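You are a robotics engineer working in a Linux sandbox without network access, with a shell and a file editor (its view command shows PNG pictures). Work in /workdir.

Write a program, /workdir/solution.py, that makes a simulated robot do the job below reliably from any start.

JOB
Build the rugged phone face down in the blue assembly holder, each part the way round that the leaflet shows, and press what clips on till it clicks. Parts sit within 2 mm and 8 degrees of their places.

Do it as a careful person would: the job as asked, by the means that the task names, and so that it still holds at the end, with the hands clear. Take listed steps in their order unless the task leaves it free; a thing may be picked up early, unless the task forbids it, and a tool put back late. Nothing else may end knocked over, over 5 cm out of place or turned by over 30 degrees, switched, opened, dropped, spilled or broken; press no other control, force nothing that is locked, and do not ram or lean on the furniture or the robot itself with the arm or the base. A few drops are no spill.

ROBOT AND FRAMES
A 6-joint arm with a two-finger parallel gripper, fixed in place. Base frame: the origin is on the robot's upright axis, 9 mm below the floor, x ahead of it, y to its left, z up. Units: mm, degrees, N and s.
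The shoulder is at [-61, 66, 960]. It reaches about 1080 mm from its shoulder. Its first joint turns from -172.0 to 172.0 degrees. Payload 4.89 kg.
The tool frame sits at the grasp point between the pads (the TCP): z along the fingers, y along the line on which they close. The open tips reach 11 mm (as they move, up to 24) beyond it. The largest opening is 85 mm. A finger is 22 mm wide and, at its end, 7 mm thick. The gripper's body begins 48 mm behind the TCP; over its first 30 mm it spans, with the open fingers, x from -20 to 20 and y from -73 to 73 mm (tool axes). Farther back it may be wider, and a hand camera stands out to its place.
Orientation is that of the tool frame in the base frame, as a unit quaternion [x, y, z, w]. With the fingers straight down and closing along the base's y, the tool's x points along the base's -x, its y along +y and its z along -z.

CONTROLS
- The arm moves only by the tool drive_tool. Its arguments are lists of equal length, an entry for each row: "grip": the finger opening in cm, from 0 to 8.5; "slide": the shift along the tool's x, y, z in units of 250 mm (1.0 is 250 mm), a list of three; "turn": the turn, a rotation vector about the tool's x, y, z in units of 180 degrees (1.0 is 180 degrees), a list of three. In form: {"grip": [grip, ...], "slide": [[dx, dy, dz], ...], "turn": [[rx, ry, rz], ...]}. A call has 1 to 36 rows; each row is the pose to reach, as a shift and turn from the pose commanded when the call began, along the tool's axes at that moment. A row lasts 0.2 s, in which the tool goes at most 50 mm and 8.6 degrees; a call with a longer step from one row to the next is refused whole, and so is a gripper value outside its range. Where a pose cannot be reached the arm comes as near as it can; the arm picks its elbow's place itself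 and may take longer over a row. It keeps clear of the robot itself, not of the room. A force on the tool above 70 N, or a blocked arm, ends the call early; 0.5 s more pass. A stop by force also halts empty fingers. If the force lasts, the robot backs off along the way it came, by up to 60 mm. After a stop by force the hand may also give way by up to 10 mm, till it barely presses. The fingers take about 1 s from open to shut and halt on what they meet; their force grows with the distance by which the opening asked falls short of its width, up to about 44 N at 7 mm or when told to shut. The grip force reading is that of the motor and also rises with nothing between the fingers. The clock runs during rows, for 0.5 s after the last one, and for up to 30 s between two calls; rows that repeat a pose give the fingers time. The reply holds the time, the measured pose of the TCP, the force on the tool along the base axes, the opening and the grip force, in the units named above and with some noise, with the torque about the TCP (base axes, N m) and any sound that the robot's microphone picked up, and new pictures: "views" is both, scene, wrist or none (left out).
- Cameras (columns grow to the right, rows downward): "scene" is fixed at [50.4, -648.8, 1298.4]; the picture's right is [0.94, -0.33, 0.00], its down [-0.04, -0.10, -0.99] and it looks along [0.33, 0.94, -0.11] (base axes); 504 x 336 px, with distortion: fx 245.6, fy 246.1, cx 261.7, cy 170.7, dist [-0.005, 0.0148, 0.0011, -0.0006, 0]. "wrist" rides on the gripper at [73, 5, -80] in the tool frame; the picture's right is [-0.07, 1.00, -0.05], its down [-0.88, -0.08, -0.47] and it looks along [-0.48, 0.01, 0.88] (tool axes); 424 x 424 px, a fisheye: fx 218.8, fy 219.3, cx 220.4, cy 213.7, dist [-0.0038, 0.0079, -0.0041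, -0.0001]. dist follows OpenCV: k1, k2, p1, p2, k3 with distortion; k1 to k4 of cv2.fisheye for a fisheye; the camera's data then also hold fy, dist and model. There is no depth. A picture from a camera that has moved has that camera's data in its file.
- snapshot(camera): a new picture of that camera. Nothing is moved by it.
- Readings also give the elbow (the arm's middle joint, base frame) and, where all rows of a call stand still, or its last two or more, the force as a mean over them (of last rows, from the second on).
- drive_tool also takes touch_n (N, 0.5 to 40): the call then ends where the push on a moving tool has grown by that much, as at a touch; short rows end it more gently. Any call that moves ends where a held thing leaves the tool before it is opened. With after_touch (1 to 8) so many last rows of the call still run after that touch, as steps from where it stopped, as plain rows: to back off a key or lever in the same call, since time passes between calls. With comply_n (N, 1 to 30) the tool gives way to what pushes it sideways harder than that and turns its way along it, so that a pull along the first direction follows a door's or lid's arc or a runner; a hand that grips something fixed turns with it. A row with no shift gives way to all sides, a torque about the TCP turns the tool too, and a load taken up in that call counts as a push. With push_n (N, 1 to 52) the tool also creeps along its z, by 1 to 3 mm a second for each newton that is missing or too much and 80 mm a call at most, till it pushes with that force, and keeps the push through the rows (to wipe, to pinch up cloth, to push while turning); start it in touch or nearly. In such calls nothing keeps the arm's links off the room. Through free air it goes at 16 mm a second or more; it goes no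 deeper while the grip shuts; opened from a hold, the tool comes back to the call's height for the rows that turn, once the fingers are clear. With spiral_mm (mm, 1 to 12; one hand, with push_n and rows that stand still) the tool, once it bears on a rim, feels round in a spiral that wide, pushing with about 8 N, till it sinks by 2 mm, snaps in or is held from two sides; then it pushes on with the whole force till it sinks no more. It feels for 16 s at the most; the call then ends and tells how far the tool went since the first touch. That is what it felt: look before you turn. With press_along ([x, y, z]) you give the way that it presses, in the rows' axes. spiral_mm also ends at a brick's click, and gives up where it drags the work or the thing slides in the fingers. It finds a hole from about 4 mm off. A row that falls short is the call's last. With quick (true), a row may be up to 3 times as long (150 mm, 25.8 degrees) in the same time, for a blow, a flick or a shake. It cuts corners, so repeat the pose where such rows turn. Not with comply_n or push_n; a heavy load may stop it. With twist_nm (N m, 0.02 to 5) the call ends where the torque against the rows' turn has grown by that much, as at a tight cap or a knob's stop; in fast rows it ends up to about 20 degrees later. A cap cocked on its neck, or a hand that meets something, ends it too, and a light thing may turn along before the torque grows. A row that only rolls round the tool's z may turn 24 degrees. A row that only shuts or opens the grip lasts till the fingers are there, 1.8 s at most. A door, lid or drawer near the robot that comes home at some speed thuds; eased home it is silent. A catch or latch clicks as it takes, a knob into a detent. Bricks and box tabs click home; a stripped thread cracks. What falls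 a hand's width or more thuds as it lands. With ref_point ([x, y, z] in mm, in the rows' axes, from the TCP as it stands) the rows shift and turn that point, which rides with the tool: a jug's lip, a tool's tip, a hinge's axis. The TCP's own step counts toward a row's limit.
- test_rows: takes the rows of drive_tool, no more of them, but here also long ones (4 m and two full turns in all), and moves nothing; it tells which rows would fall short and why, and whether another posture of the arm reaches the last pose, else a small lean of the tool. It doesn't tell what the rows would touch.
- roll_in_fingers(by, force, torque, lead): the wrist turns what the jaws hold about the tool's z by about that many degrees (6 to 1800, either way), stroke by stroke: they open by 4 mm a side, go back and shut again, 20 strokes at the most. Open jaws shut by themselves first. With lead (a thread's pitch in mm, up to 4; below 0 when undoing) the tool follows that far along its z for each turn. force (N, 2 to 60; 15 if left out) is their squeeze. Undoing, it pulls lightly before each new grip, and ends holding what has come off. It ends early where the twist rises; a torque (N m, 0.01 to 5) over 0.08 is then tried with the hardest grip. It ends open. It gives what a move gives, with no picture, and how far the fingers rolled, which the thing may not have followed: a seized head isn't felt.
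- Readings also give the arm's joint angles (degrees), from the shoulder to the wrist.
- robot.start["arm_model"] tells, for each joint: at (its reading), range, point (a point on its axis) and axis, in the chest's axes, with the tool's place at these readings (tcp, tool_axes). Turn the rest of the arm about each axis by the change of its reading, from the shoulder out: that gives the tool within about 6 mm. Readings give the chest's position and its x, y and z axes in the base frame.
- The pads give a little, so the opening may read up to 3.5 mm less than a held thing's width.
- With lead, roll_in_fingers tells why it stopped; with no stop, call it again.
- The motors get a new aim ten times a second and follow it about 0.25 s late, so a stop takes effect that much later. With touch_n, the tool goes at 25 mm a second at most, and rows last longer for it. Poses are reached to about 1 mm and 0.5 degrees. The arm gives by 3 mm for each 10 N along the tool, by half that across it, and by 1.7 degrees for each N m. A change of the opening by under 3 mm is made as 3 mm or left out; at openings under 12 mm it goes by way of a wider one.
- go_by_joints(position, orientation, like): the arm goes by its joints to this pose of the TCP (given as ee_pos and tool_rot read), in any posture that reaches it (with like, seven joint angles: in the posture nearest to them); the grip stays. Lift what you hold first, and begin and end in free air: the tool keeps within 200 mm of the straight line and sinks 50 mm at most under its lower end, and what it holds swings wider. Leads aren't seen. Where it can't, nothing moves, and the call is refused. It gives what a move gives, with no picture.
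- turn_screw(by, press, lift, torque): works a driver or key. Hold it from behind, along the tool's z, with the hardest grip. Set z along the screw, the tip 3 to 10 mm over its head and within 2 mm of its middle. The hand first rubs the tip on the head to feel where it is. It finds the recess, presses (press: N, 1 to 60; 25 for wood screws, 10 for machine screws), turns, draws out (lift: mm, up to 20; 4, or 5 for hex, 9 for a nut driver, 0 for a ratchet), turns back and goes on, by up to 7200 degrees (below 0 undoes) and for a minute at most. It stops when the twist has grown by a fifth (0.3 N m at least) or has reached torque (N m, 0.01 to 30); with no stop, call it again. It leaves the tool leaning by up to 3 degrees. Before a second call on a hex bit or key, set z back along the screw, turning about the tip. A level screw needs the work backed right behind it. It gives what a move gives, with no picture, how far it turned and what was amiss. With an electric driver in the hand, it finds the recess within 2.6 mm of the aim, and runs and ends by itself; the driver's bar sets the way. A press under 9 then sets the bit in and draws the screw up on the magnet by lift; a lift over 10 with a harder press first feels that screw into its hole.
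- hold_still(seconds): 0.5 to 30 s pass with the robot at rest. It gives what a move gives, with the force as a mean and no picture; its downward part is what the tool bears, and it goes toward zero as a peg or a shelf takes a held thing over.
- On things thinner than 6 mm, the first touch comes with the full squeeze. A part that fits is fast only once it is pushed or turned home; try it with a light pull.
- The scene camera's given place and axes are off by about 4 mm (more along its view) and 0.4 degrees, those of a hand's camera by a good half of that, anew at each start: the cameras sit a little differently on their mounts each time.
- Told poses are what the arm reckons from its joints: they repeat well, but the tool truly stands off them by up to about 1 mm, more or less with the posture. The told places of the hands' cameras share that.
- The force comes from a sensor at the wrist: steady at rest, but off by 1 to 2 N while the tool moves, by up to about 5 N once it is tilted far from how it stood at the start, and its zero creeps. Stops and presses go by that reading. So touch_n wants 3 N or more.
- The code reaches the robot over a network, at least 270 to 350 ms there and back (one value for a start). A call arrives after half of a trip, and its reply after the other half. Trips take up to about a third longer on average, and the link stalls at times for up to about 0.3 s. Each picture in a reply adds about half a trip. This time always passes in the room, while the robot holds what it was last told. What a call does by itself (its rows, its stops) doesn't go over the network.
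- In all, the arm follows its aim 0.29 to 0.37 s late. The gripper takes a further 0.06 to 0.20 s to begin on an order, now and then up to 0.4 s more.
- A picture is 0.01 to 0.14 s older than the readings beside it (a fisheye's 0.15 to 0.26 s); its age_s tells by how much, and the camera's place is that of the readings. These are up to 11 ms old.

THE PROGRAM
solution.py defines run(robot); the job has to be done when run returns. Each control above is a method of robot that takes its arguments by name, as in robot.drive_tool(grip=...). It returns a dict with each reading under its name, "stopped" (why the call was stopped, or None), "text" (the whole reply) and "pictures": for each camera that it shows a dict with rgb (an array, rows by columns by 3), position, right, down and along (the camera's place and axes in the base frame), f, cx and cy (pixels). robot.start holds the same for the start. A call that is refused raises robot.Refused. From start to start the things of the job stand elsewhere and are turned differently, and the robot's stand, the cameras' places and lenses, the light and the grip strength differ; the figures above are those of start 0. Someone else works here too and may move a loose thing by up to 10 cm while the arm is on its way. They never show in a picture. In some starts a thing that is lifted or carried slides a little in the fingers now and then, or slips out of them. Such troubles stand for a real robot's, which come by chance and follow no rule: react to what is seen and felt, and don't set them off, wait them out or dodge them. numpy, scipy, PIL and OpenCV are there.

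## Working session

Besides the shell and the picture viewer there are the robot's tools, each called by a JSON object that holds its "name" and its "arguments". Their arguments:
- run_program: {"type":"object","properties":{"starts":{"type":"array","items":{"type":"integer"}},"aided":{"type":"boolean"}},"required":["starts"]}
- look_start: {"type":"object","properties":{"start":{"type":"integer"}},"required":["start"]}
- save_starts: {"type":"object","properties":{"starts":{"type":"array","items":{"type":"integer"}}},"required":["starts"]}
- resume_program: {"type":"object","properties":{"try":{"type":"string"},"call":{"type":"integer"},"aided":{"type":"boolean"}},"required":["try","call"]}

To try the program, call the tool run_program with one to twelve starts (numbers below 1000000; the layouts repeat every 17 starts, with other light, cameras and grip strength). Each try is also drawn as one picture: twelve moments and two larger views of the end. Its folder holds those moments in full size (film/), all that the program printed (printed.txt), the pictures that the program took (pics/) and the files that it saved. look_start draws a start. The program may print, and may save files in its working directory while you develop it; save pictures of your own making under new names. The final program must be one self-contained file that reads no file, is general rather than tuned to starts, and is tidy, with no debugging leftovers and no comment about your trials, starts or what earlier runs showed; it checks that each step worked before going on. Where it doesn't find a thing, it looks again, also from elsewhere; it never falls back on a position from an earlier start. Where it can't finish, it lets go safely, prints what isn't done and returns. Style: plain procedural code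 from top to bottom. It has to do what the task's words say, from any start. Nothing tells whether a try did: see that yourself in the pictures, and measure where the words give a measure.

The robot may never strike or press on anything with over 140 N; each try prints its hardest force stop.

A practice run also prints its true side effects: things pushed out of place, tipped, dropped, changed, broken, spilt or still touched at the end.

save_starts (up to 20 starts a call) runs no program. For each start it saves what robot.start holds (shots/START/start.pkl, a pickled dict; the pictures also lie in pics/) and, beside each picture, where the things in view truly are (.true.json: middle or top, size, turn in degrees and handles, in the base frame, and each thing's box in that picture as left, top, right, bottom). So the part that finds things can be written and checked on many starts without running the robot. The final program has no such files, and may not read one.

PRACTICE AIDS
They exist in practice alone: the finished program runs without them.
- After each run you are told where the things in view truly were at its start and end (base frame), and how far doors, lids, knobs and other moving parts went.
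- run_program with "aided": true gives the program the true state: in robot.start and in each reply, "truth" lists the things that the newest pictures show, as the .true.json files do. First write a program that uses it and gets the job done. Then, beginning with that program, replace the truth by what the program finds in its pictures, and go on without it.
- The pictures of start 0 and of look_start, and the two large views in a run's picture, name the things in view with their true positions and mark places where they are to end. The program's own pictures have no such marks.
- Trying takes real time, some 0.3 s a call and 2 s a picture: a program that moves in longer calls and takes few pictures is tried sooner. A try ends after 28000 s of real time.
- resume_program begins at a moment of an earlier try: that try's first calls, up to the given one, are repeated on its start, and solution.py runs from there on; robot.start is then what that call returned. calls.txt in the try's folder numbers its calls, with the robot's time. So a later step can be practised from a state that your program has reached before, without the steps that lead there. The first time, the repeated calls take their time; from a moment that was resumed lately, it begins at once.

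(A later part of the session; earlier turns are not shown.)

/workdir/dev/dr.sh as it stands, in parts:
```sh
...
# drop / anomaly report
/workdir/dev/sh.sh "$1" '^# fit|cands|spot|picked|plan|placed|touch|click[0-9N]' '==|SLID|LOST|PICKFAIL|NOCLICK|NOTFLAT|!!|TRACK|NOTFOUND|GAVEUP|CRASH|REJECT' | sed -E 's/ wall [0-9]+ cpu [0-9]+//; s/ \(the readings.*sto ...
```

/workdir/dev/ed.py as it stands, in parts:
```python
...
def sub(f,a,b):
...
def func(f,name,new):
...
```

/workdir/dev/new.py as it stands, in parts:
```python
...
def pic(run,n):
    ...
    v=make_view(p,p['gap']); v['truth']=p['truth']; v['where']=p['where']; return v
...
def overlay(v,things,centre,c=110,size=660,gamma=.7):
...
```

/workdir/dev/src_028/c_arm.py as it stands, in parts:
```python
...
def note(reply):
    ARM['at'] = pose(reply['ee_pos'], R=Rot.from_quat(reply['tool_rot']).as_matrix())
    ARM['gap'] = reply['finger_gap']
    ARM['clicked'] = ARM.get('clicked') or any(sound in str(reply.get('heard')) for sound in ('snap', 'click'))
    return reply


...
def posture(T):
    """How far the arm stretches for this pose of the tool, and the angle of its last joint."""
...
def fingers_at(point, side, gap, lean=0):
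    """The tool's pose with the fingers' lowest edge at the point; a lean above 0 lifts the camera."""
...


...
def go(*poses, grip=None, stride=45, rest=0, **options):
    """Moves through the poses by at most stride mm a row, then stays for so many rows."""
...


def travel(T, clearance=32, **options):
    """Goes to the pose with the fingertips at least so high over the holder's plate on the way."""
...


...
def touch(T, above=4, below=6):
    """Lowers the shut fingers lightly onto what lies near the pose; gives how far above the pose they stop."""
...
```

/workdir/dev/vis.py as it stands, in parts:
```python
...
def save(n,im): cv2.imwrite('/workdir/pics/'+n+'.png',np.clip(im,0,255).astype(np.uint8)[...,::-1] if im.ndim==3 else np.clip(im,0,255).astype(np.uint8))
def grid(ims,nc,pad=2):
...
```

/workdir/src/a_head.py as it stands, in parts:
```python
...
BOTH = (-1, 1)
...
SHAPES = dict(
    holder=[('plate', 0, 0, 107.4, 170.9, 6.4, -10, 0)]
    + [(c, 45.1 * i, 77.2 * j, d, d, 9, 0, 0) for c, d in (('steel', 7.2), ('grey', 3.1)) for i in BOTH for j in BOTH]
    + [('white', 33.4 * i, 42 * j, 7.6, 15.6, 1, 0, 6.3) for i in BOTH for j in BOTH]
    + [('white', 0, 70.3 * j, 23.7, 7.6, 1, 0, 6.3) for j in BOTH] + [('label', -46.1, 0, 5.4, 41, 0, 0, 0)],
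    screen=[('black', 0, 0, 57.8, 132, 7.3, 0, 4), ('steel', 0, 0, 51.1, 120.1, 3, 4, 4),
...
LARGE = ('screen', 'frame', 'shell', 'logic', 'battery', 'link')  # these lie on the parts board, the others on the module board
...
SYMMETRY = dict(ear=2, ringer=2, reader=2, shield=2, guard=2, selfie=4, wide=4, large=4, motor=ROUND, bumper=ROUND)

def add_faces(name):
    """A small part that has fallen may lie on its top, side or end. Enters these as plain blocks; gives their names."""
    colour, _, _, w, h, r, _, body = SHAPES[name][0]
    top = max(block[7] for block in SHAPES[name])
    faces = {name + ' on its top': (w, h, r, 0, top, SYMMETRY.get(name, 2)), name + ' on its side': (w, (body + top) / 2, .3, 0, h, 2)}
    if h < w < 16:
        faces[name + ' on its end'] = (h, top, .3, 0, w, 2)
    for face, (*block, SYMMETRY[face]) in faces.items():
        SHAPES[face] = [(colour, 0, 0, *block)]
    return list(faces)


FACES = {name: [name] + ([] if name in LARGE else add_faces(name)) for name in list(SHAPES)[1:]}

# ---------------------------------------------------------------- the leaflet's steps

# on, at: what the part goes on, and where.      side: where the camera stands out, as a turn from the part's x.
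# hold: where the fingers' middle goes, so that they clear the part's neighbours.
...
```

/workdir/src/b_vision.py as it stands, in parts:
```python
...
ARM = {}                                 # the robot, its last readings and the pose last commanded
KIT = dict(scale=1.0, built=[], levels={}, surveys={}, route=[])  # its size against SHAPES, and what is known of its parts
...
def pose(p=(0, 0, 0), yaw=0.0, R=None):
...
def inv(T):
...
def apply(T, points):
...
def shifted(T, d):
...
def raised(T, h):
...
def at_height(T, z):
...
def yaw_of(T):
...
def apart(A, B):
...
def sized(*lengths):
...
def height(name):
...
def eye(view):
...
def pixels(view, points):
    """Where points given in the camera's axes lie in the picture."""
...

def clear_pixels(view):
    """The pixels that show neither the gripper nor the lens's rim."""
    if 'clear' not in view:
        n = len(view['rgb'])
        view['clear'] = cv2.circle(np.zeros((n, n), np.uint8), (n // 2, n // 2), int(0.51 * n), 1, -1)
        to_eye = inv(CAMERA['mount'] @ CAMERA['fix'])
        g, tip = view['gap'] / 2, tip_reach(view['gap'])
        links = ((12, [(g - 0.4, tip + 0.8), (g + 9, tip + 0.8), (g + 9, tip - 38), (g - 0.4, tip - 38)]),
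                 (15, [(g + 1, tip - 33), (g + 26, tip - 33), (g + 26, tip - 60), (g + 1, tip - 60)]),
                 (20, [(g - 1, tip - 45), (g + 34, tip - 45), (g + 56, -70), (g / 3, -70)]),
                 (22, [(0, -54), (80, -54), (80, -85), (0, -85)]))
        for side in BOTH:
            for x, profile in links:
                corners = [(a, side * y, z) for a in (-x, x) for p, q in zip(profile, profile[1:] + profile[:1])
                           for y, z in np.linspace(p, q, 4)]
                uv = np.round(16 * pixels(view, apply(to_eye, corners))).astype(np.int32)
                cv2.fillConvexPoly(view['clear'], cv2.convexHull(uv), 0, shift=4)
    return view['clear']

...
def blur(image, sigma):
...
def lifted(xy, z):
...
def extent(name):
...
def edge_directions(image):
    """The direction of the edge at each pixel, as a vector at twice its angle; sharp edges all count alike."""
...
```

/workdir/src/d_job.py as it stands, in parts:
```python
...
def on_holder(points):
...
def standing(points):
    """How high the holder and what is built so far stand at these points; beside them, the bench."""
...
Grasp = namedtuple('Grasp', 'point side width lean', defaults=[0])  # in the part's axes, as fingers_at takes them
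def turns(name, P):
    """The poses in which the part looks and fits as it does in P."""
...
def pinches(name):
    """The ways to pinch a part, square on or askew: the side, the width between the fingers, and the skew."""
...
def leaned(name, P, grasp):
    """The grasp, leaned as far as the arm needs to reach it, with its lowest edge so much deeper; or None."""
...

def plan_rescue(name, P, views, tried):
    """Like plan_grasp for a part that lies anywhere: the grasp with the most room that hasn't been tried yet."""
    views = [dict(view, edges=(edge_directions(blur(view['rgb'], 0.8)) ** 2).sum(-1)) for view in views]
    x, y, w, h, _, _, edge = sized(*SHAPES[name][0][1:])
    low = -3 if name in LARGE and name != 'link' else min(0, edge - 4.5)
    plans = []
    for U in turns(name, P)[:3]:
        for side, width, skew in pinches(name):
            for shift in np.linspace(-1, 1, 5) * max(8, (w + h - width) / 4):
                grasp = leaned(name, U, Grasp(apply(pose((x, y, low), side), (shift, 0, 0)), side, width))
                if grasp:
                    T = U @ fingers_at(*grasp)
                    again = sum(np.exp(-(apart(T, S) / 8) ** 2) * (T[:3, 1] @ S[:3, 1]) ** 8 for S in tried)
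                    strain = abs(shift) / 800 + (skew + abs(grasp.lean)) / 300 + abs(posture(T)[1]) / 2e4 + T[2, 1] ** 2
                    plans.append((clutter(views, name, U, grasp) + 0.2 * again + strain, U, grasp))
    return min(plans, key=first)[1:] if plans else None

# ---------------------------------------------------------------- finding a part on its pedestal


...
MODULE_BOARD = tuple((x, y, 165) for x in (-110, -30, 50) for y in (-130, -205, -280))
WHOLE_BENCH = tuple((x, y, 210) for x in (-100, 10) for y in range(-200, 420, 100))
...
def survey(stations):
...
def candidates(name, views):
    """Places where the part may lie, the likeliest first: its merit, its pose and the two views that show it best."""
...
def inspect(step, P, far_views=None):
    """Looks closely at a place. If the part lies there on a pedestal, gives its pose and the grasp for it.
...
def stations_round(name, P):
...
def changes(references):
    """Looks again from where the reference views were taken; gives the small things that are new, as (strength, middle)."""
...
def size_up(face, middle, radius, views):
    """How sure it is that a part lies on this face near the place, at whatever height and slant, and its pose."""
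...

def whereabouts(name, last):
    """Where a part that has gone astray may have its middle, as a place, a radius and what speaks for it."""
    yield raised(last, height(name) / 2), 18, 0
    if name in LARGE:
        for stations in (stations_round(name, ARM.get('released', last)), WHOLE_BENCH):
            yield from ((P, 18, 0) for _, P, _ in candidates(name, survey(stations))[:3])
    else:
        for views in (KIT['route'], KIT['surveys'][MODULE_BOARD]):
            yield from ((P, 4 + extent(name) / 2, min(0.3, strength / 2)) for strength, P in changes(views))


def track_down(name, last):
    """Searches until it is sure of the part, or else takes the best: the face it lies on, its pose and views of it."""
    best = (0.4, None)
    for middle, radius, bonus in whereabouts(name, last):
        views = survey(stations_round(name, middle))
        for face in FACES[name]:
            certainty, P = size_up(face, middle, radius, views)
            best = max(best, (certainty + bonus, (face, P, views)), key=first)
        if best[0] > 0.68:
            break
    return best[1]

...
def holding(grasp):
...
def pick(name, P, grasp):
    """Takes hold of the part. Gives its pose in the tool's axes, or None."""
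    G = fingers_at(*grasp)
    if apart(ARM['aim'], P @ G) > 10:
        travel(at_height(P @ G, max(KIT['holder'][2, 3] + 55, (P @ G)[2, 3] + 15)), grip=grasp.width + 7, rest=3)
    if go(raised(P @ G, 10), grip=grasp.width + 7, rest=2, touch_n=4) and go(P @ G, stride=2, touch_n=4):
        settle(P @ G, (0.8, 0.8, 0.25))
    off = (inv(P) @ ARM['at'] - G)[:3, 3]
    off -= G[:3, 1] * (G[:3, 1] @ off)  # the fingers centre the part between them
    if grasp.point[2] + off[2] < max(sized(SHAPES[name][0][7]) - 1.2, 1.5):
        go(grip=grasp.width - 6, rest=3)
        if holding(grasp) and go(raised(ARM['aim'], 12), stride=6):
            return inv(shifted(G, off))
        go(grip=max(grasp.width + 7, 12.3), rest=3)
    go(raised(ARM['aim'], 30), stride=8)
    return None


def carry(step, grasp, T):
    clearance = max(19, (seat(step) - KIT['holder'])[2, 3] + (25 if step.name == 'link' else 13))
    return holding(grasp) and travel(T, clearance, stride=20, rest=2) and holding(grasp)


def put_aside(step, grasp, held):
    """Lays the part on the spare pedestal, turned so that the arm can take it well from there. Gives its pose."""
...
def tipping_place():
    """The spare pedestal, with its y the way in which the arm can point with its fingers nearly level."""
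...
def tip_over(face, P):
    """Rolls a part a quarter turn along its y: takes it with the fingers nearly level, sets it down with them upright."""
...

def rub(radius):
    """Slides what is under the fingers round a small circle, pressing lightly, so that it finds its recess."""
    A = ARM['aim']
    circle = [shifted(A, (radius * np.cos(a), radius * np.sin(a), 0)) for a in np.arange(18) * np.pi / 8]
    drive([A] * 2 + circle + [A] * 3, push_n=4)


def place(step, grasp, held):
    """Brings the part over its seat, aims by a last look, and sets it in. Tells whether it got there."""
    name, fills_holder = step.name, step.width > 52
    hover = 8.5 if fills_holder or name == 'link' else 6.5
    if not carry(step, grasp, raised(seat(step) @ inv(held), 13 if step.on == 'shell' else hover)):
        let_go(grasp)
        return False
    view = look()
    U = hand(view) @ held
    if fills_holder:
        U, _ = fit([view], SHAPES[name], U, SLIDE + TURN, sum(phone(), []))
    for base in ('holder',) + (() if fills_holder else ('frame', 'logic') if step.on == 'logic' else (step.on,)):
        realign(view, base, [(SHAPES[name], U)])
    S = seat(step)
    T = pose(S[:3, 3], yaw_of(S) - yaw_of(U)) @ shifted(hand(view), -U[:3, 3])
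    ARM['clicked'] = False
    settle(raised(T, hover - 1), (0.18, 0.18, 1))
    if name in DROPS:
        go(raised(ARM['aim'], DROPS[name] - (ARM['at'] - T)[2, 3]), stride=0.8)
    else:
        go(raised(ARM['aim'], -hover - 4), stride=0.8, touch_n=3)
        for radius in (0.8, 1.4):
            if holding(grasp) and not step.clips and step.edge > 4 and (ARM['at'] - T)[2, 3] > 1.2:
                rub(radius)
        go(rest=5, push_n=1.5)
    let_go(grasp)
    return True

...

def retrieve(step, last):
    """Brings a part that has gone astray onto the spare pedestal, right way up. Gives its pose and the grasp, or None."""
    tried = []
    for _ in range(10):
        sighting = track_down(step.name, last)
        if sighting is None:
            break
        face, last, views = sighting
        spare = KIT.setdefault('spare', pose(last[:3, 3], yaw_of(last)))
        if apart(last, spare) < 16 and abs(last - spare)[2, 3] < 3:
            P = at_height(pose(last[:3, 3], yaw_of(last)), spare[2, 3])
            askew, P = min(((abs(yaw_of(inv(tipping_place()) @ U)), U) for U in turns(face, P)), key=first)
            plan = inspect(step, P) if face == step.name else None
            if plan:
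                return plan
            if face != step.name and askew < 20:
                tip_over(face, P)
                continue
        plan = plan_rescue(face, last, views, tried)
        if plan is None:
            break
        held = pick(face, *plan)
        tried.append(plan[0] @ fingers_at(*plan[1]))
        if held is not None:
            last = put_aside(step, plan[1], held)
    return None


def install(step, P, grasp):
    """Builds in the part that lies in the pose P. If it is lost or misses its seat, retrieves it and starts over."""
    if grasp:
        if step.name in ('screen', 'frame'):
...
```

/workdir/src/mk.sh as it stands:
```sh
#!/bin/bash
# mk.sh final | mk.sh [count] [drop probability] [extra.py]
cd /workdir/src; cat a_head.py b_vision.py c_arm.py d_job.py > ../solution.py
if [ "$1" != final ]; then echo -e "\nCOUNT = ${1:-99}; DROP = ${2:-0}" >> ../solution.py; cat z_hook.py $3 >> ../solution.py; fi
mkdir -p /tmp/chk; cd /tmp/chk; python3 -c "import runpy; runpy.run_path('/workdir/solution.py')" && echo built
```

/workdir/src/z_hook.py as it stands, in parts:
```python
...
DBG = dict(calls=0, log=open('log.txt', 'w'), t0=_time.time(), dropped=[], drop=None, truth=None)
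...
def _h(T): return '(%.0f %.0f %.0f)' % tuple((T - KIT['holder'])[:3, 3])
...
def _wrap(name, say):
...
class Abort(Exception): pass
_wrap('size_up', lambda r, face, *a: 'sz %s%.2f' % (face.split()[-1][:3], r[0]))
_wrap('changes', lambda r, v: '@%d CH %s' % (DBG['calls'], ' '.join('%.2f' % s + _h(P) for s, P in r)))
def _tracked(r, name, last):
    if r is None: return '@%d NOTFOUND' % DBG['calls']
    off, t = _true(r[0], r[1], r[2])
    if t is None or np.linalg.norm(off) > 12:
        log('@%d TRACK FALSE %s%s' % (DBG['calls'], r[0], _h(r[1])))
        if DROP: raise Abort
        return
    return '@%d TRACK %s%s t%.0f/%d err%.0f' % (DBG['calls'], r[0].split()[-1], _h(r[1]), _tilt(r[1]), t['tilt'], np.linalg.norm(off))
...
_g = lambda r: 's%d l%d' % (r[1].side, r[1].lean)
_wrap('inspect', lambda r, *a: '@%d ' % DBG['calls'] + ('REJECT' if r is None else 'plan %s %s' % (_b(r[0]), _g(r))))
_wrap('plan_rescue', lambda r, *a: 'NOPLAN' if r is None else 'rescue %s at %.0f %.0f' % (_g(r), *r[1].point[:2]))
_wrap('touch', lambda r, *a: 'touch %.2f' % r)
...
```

View /workdir/pics/a.png

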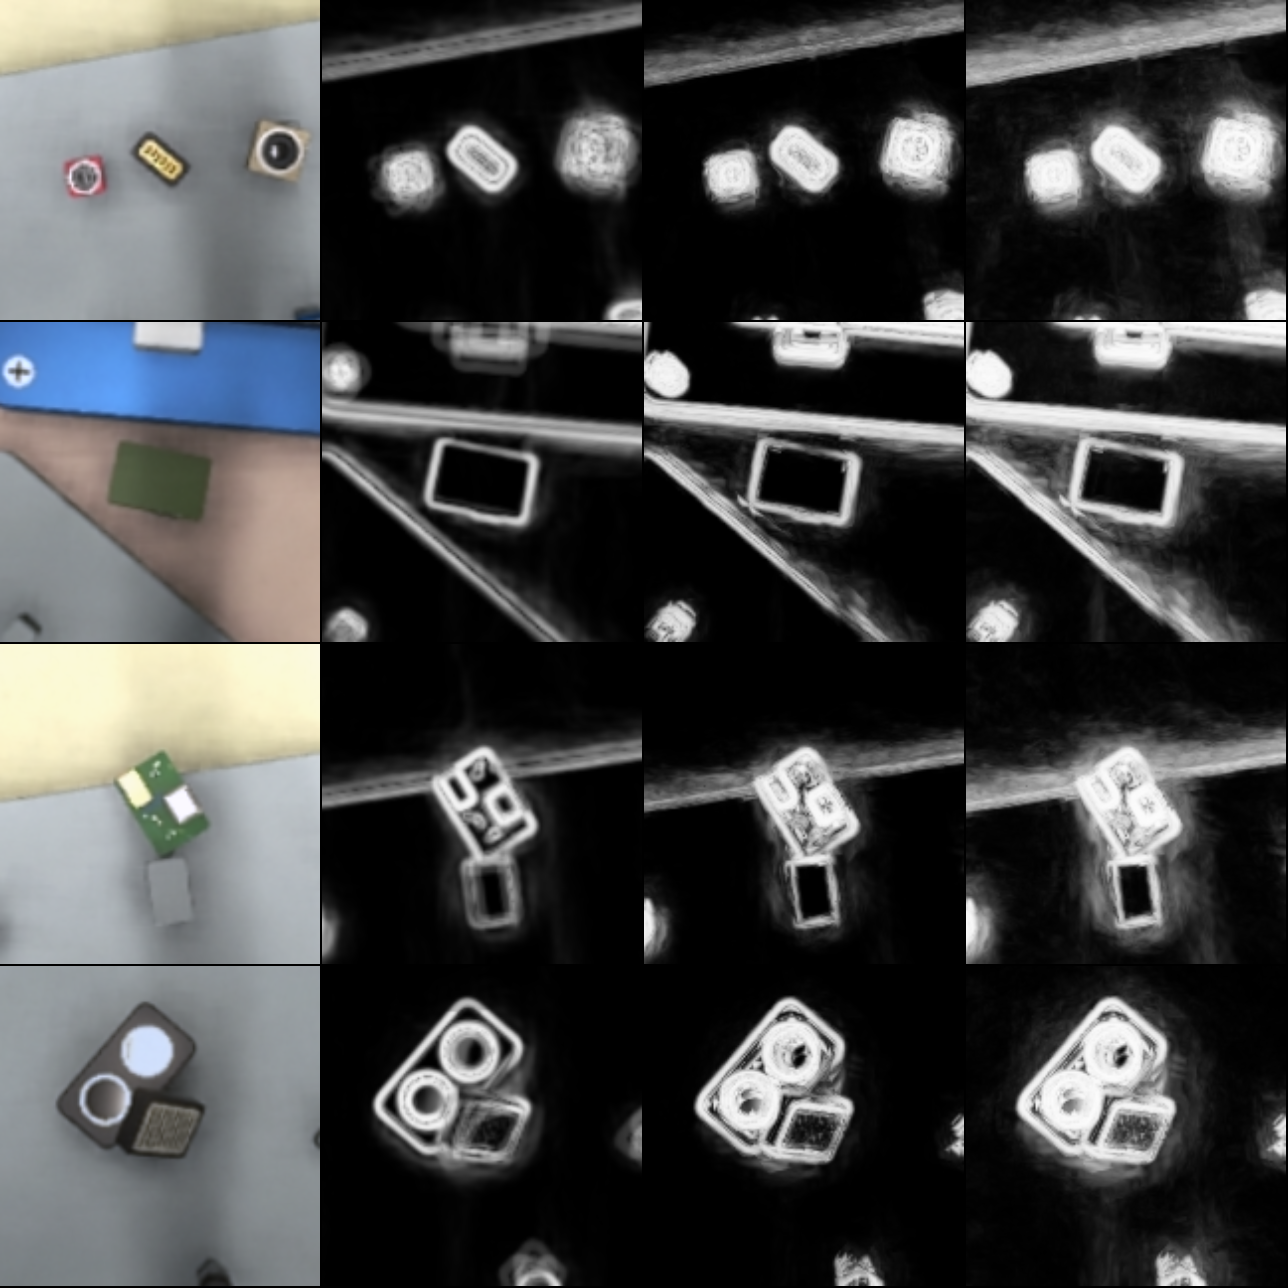

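```bash
cd /workdir/dev && cat > t31.py <<'EOF'
from new import *
ims=[]
for run,n,q in (('033_start13',495,(25,-244,0)),('033_start4',458,(-139,230,8)),('033_start4',747,(-137,226,6)),('033_start13',759,(-129,204,6)),('033_start13',799,(-129,204,6))):
    for k in range(5):
        v=pic(run,n+2*k); ims.append(overlay(v,[],KIT['holder'][:3,3]+q,50,200,1))
vis.save('a',vis.grid(ims,5))
EOF
python3 t31.py
```

```text
(no output)
```

View /workdir/pics/a.png

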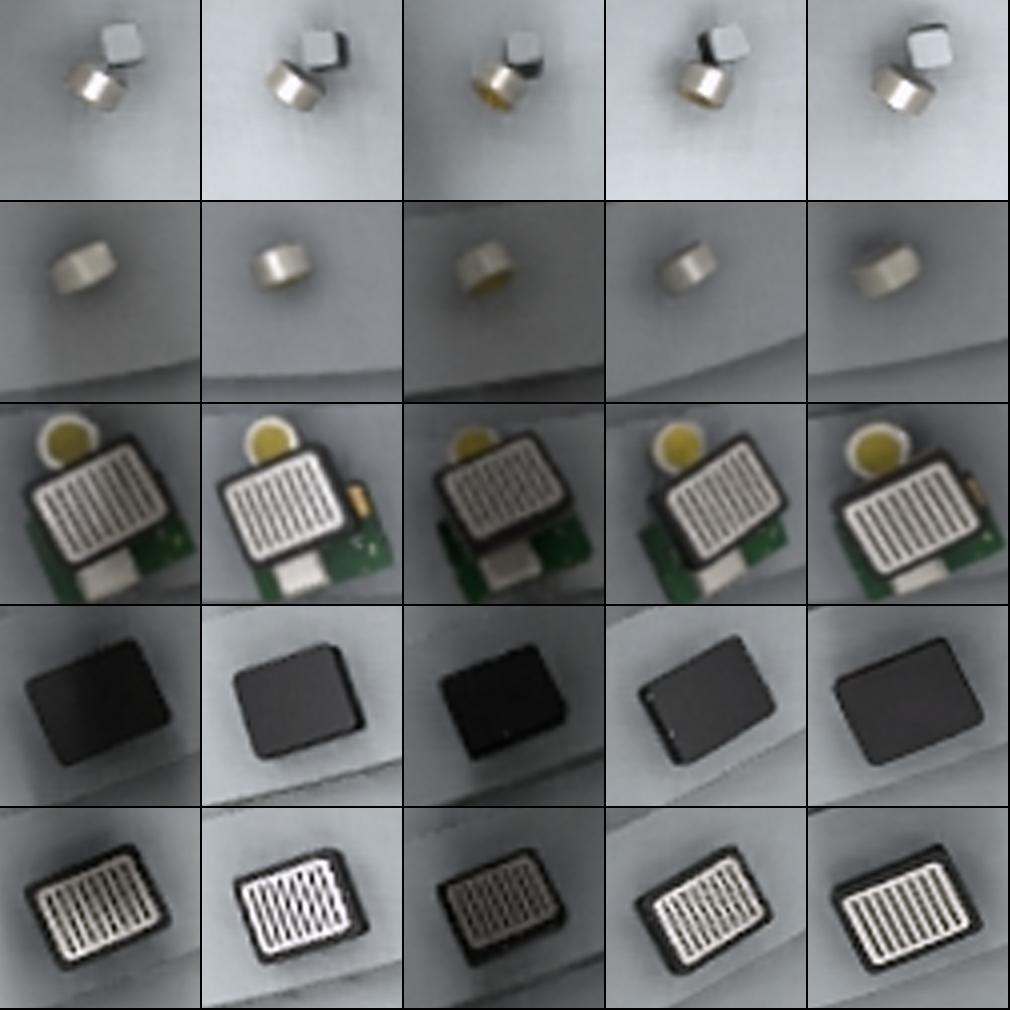

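```bash
cd /workdir/dev && cat > /tmp/e2.py <<'EOF'
import sys; sys.path.insert(0,'/workdir/dev')
from ed import *
sub('c_arm.py',"    ARM['gap'] = reply['finger_gap']\n","    ARM['gap'], ARM['push'] = reply['finger_gap'], reply['wrist_force'][2]\n")
func('c_arm.py','settle','''
def settle(T, tolerance, unloaded):
    """The arm stops up to half a millimetre off, differently each time: comes in anew until it stands well.

    Gives up when the upward force has grown from its unloaded reading, as then something is in the way.
    """
    for k in range(10):
        if (abs(T - ARM['at'])[:3, 3] <= np.multiply(tolerance, 1 + k / 8)).all() or ARM['push'] > unloaded + 3:
            break
        swerve = 1.8 * (tolerance[0] < 0.5)
        if not go(shifted(T, (swerve * np.cos(2.4 * k), swerve * np.sin(2.4 * k), 4)), T, stride=3):
            break
''')
sub('d_job.py',"    settle(raised(T, hover - 1), (0.18, 0.18, 1))","    settle(raised(T, hover - 1), (0.18, 0.18, 1), ARM['push'])")
sub('d_job.py',"""    if go(raised(P @ G, 10), grip=grasp.width + 7, rest=2, touch_n=4) and go(P @ G, stride=2, touch_n=4):
        settle(P @ G, (0.8, 0.8, 0.25))
""","""    free, unloaded = go(raised(P @ G, 10), grip=grasp.width + 7, rest=2, touch_n=4), ARM['push']
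    if free and go(P @ G, stride=2, touch_n=4):
        settle(P @ G, (0.8, 0.8, 0.25), unloaded)
""")
sub('d_job.py',"if holding(grasp) and go(raised(ARM['aim'], 12), stride=6):","if holding(grasp) and go(raised(ARM['aim'], 12), stride=6) and holding(grasp):")
sub('d_job.py',"    return holding(grasp) and travel(T, clearance","    return travel(T, clearance")
func('d_job.py','clutter','''
def clutter(views, name, P, places):
    """How much stands at these places round the part (in its axes): on the holder as built, elsewhere by the edges seen."""
    block = sized(*SHAPES[name][0][1:5])
    points = apply(P, lifted(places[(abs(places - block[:2]) > block[2:] / 2 + 3).any(1)], height(name) / 2))
    columns = points + np.array([[(0, 0, z)] for z in (0, 5, 10)])
    edges = [cv2.remap(view['edges'], np.float32(pixels(view, apply(inv(eye(view)), columns))), None, cv2.INTER_LINEAR)
             for view in views]
    return np.where(on_holder(points), standing(points) > points[:, 2], np.median(edges, 0).max(0)).mean()
''')
func('d_job.py','plan_rescue','''
def plan_rescue(name, P, views, tried):
    """For a part that lies anywhere, the untried grasp with the most room: its drawbacks, the part's pose, the grasp."""
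    x, y, w, h, _, _, edge = sized(*SHAPES[name][0][1:])
    low = -3 if name in LARGE and name != 'link' else min(0, edge - 4.5)
    plans = [(np.inf, P, None)]
    for U in turns(name, P)[:3]:
        for side, width, skew in pinches(name):
            feet = [(u, finger * (width / 2 + v), 0) for u in range(-13, 14) for v in range(-1, 14) for finger in BOTH]
            for shift in np.linspace(-1, 1, 5) * max(8, (w + h - width) / 4):
                grasp = leaned(name, U, Grasp(apply(pose((x, y, low), side), (shift, 0, 0)), side, width))
                if grasp:
                    T = U @ fingers_at(*grasp)
                    crowded = clutter(views, name, U, apply(pose(grasp.point, side), feet)[:, :2])
                    again = sum(np.exp(-(apart(T, S) / 8) ** 2) * (T[:3, 1] @ S[:3, 1]) ** 8 for S in tried)
                    strain = abs(shift) / 800 + (skew + abs(grasp.lean)) / 300 + abs(posture(T)[1]) / 2e4 + T[2, 1] ** 2
                    plans.append((crowded + 0.2 * again + strain, U, grasp))
    return min(plans, key=first)
''')
sub('b_vision.py',"def clear_pixels(view):","def clear_pixels(view):")
sub('d_job.py',"def rub(radius):",'''def drag_clear(face, P, views):
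    """Drags a small part a little way under the shut fingers, towards where it has the most room."""
    P, reach = pose(P[:3, 3], yaw_of(P)), int(extent(face)) + 8
    disc = np.array([(x, y) for x in range(-reach, reach + 1) for y in range(-reach, reach + 1) if np.hypot(x, y) < reach])
    way = min((14 * np.array([np.cos(a), np.sin(a), 0]) for a in np.arange(16) * np.pi / 8),
              key=lambda way: clutter(views, face, P, disc + way[:2]))
    top = min((P @ fingers_at((0, 0, height(face)), side, 0) for side in (0, 180)), key=lambda T: abs(posture(T)[1]))
    travel(raised(top, 30), grip=0, rest=5)
    touch(top, 15, 3)
    go(ARM['aim'], shifted(ARM['aim'], P[:3, :3] @ way), stride=2, push_n=3)
    go(raised(ARM['aim'], 30), stride=8)
    return P @ pose(0.7 * way)


def rub(radius):''')
func('d_job.py','whereabouts','''
def whereabouts(name, last, trust):
    """Where a part that has gone astray may have its middle, as a place, a radius and what speaks for it."""
    yield raised(last, height(name) / 2), 18, trust
    if name in LARGE:
        for stations in (stations_round(name, ARM.get('released', last)), WHOLE_BENCH):
            yield from ((P, 18, 0) for _, P, _ in candidates(name, survey(stations))[:3])
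    else:
        for views in (KIT['route'], KIT['surveys'][MODULE_BOARD]):
            yield from ((P, 4 + extent(name) / 2, np.clip(strength - 0.5, 0, 0.35)) for strength, P in changes(views))
''')
func('d_job.py','track_down','''
def track_down(name, last, trust):
    """Searches until it is sure of the part, or else takes the best: the face it lies on, its pose and views of it."""
    best = (0.45, None)
    for middle, radius, bonus in whereabouts(name, last, trust):
        views = [dict(view, edges=(edge_directions(blur(view['rgb'], 0.8)) ** 2).sum(-1))
                 for view in survey(stations_round(name, middle))]
        for face in FACES[name]:
            certainty, P = size_up(face, middle, radius, views)
            plain = 0.05 * face.endswith('top')  # a patterned shape fits a plain face nearly as well as a plain one does
            best = max(best, (certainty + bonus + plain, (face, P, views)), key=first)
        if best[0] > 0.68:
            break
    return best[1]
''')
func('d_job.py','retrieve','''
def retrieve(step, last):
    """Brings a part that has gone astray onto the spare pedestal, right way up. Gives its pose and the grasp, or None."""
    tried, drags = [], 0
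    for attempt in range(15):
        sighting = track_down(step.name, last, 0.2 * (attempt > 0))
        if sighting is None:
            break
        face, last, views = sighting
        spare = KIT.setdefault('spare', pose(last[:3, 3], yaw_of(last)))
        if apart(last, spare) < 16 and abs(last - spare)[2, 3] < 3:
            P = at_height(pose(last[:3, 3], yaw_of(last)), spare[2, 3])
            askew, P = min(((abs(yaw_of(inv(tipping_place()) @ U)), U) for U in turns(face, P)), key=first)
            plan = inspect(step, P) if face == step.name else None
            if plan:
                return plan
            if face != step.name and askew < 20:
                tip_over(face, P)
                continue
        drawbacks, P, grasp = plan_rescue(face, last, views, tried)
        if grasp is None:
            break
        if drawbacks > 0.06 + 0.08 * drags and face not in LARGE:
            last, drags = drag_clear(face, P, views), drags + 1
            continue
        held = pick(face, P, grasp)
        tried.append(P @ fingers_at(*grasp))
        if held is not None:
            last = put_aside(step, grasp, held)
    return None
''')
func('a_head.py','add_faces','''
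def add_faces(name):
    """A small part that has fallen may lie on its side, top or end. Enters these as plain blocks; gives their names."""
    colour, _, _, w, h, r, _, body = SHAPES[name][0]
    top = max(block[7] for block in SHAPES[name])
    faces = {name + ' on its side': (w, (body + top) / 2, .3, 0, h, 2)}
    if len(SHAPES[name]) > 1:
        faces[name + ' on its top'] = (w, h, r, 0, top, SYMMETRY.get(name, 2))
    if h < w < 16:
        faces[name + ' on its end'] = (h, top, .3, 0, w, 2)
    for face, (*block, symmetry) in faces.items():
        SHAPES[face], SYMMETRY[face] = [(colour, 0, 0, *block)], symmetry
    return list(faces)


FACES = {name: [name] + ([] if name in LARGE else add_faces(name)) for name in list(SHAPES)[1:]}
''')
sub('z_hook.py',"def _tracked(r, name, last):","def _tracked(r, name, *a):")
sub('z_hook.py',"'NOPLAN' if r is None else 'rescue %s at %.0f %.0f' % (_g(r), *r[1].point[:2]))","'NOPLAN' if r[2] is None else 'rescue %s at %.0f %.0f c%.2f' % (_g(r[1:]), *r[2].point[:2], r[0]))\n_wrap('drag_clear', lambda r, *a: '@%d DRAG' % DBG['calls'])")
sub('z_hook.py',"    if t is None or np.linalg.norm(off) > 12:\n","    if t is None and DBG['sz'] > .8: return '@%d TRACK? %s%s' % (DBG['calls'], r[0].split()[-1], _h(r[1]))\n    if t is None or np.linalg.norm(off) > 12:\n")
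sub('z_hook.py',"_wrap('size_up', lambda r, face, *a: 'sz %s%.2f' % (face.split()[-1][:3], r[0]))","_wrap('size_up', lambda r, face, *a: DBG.update(sz=max(r[0], DBG['sz'] if ' ' in face else 0)) or 'sz %s%.2f' % (face.split()[-1][0] if ' ' in face else 'U', r[0]))")
EOF
python3 /tmp/e2.py && grep -n "^FACES" ../src/a_head.py; sed -i 's/s\/ at \/ \/g/s\/ at \/ \/g; s\/; sz ([tse])0?\/ \\1\/g; s\/sz U0?\/U\/g/' dr.sh; cat dr.sh; ../src/mk.sh 99 0; cp -r ../src src_034
```

```text
90:FACES = {name: [name] + ([] if name in LARGE else add_faces(name)) for name in list(SHAPES)[1:]}
#!/bin/bash
# drop / anomaly report
/workdir/dev/sh.sh "$1" '^# fit|cands|spot|picked|plan|placed|touch|click[0-9N]' '==|SLID|LOST|PICKFAIL|NOCLICK|NOTFLAT|!!|TRACK|NOTFOUND|GAVEUP|CRASH|REJECT' | sed -E 's/ wall [0-9]+ cpu [0-9]+//; s/ \(the readings.*stop\)//; s/force on the tool passed its limit at//; s/ l0//g; s/STATE //; s/ place.carry.travel left the tool; @[0-9]+ LOST/ drop/; s/ put_aside.carry.travel left the tool/ dropA/; s/rescue /R/g; s/ at / /g; s/; sz ([tse])0?/ \1/g; s/sz U0?/U/g' | grep -v '^END$' | cut -c1-${2:-600}
built
```

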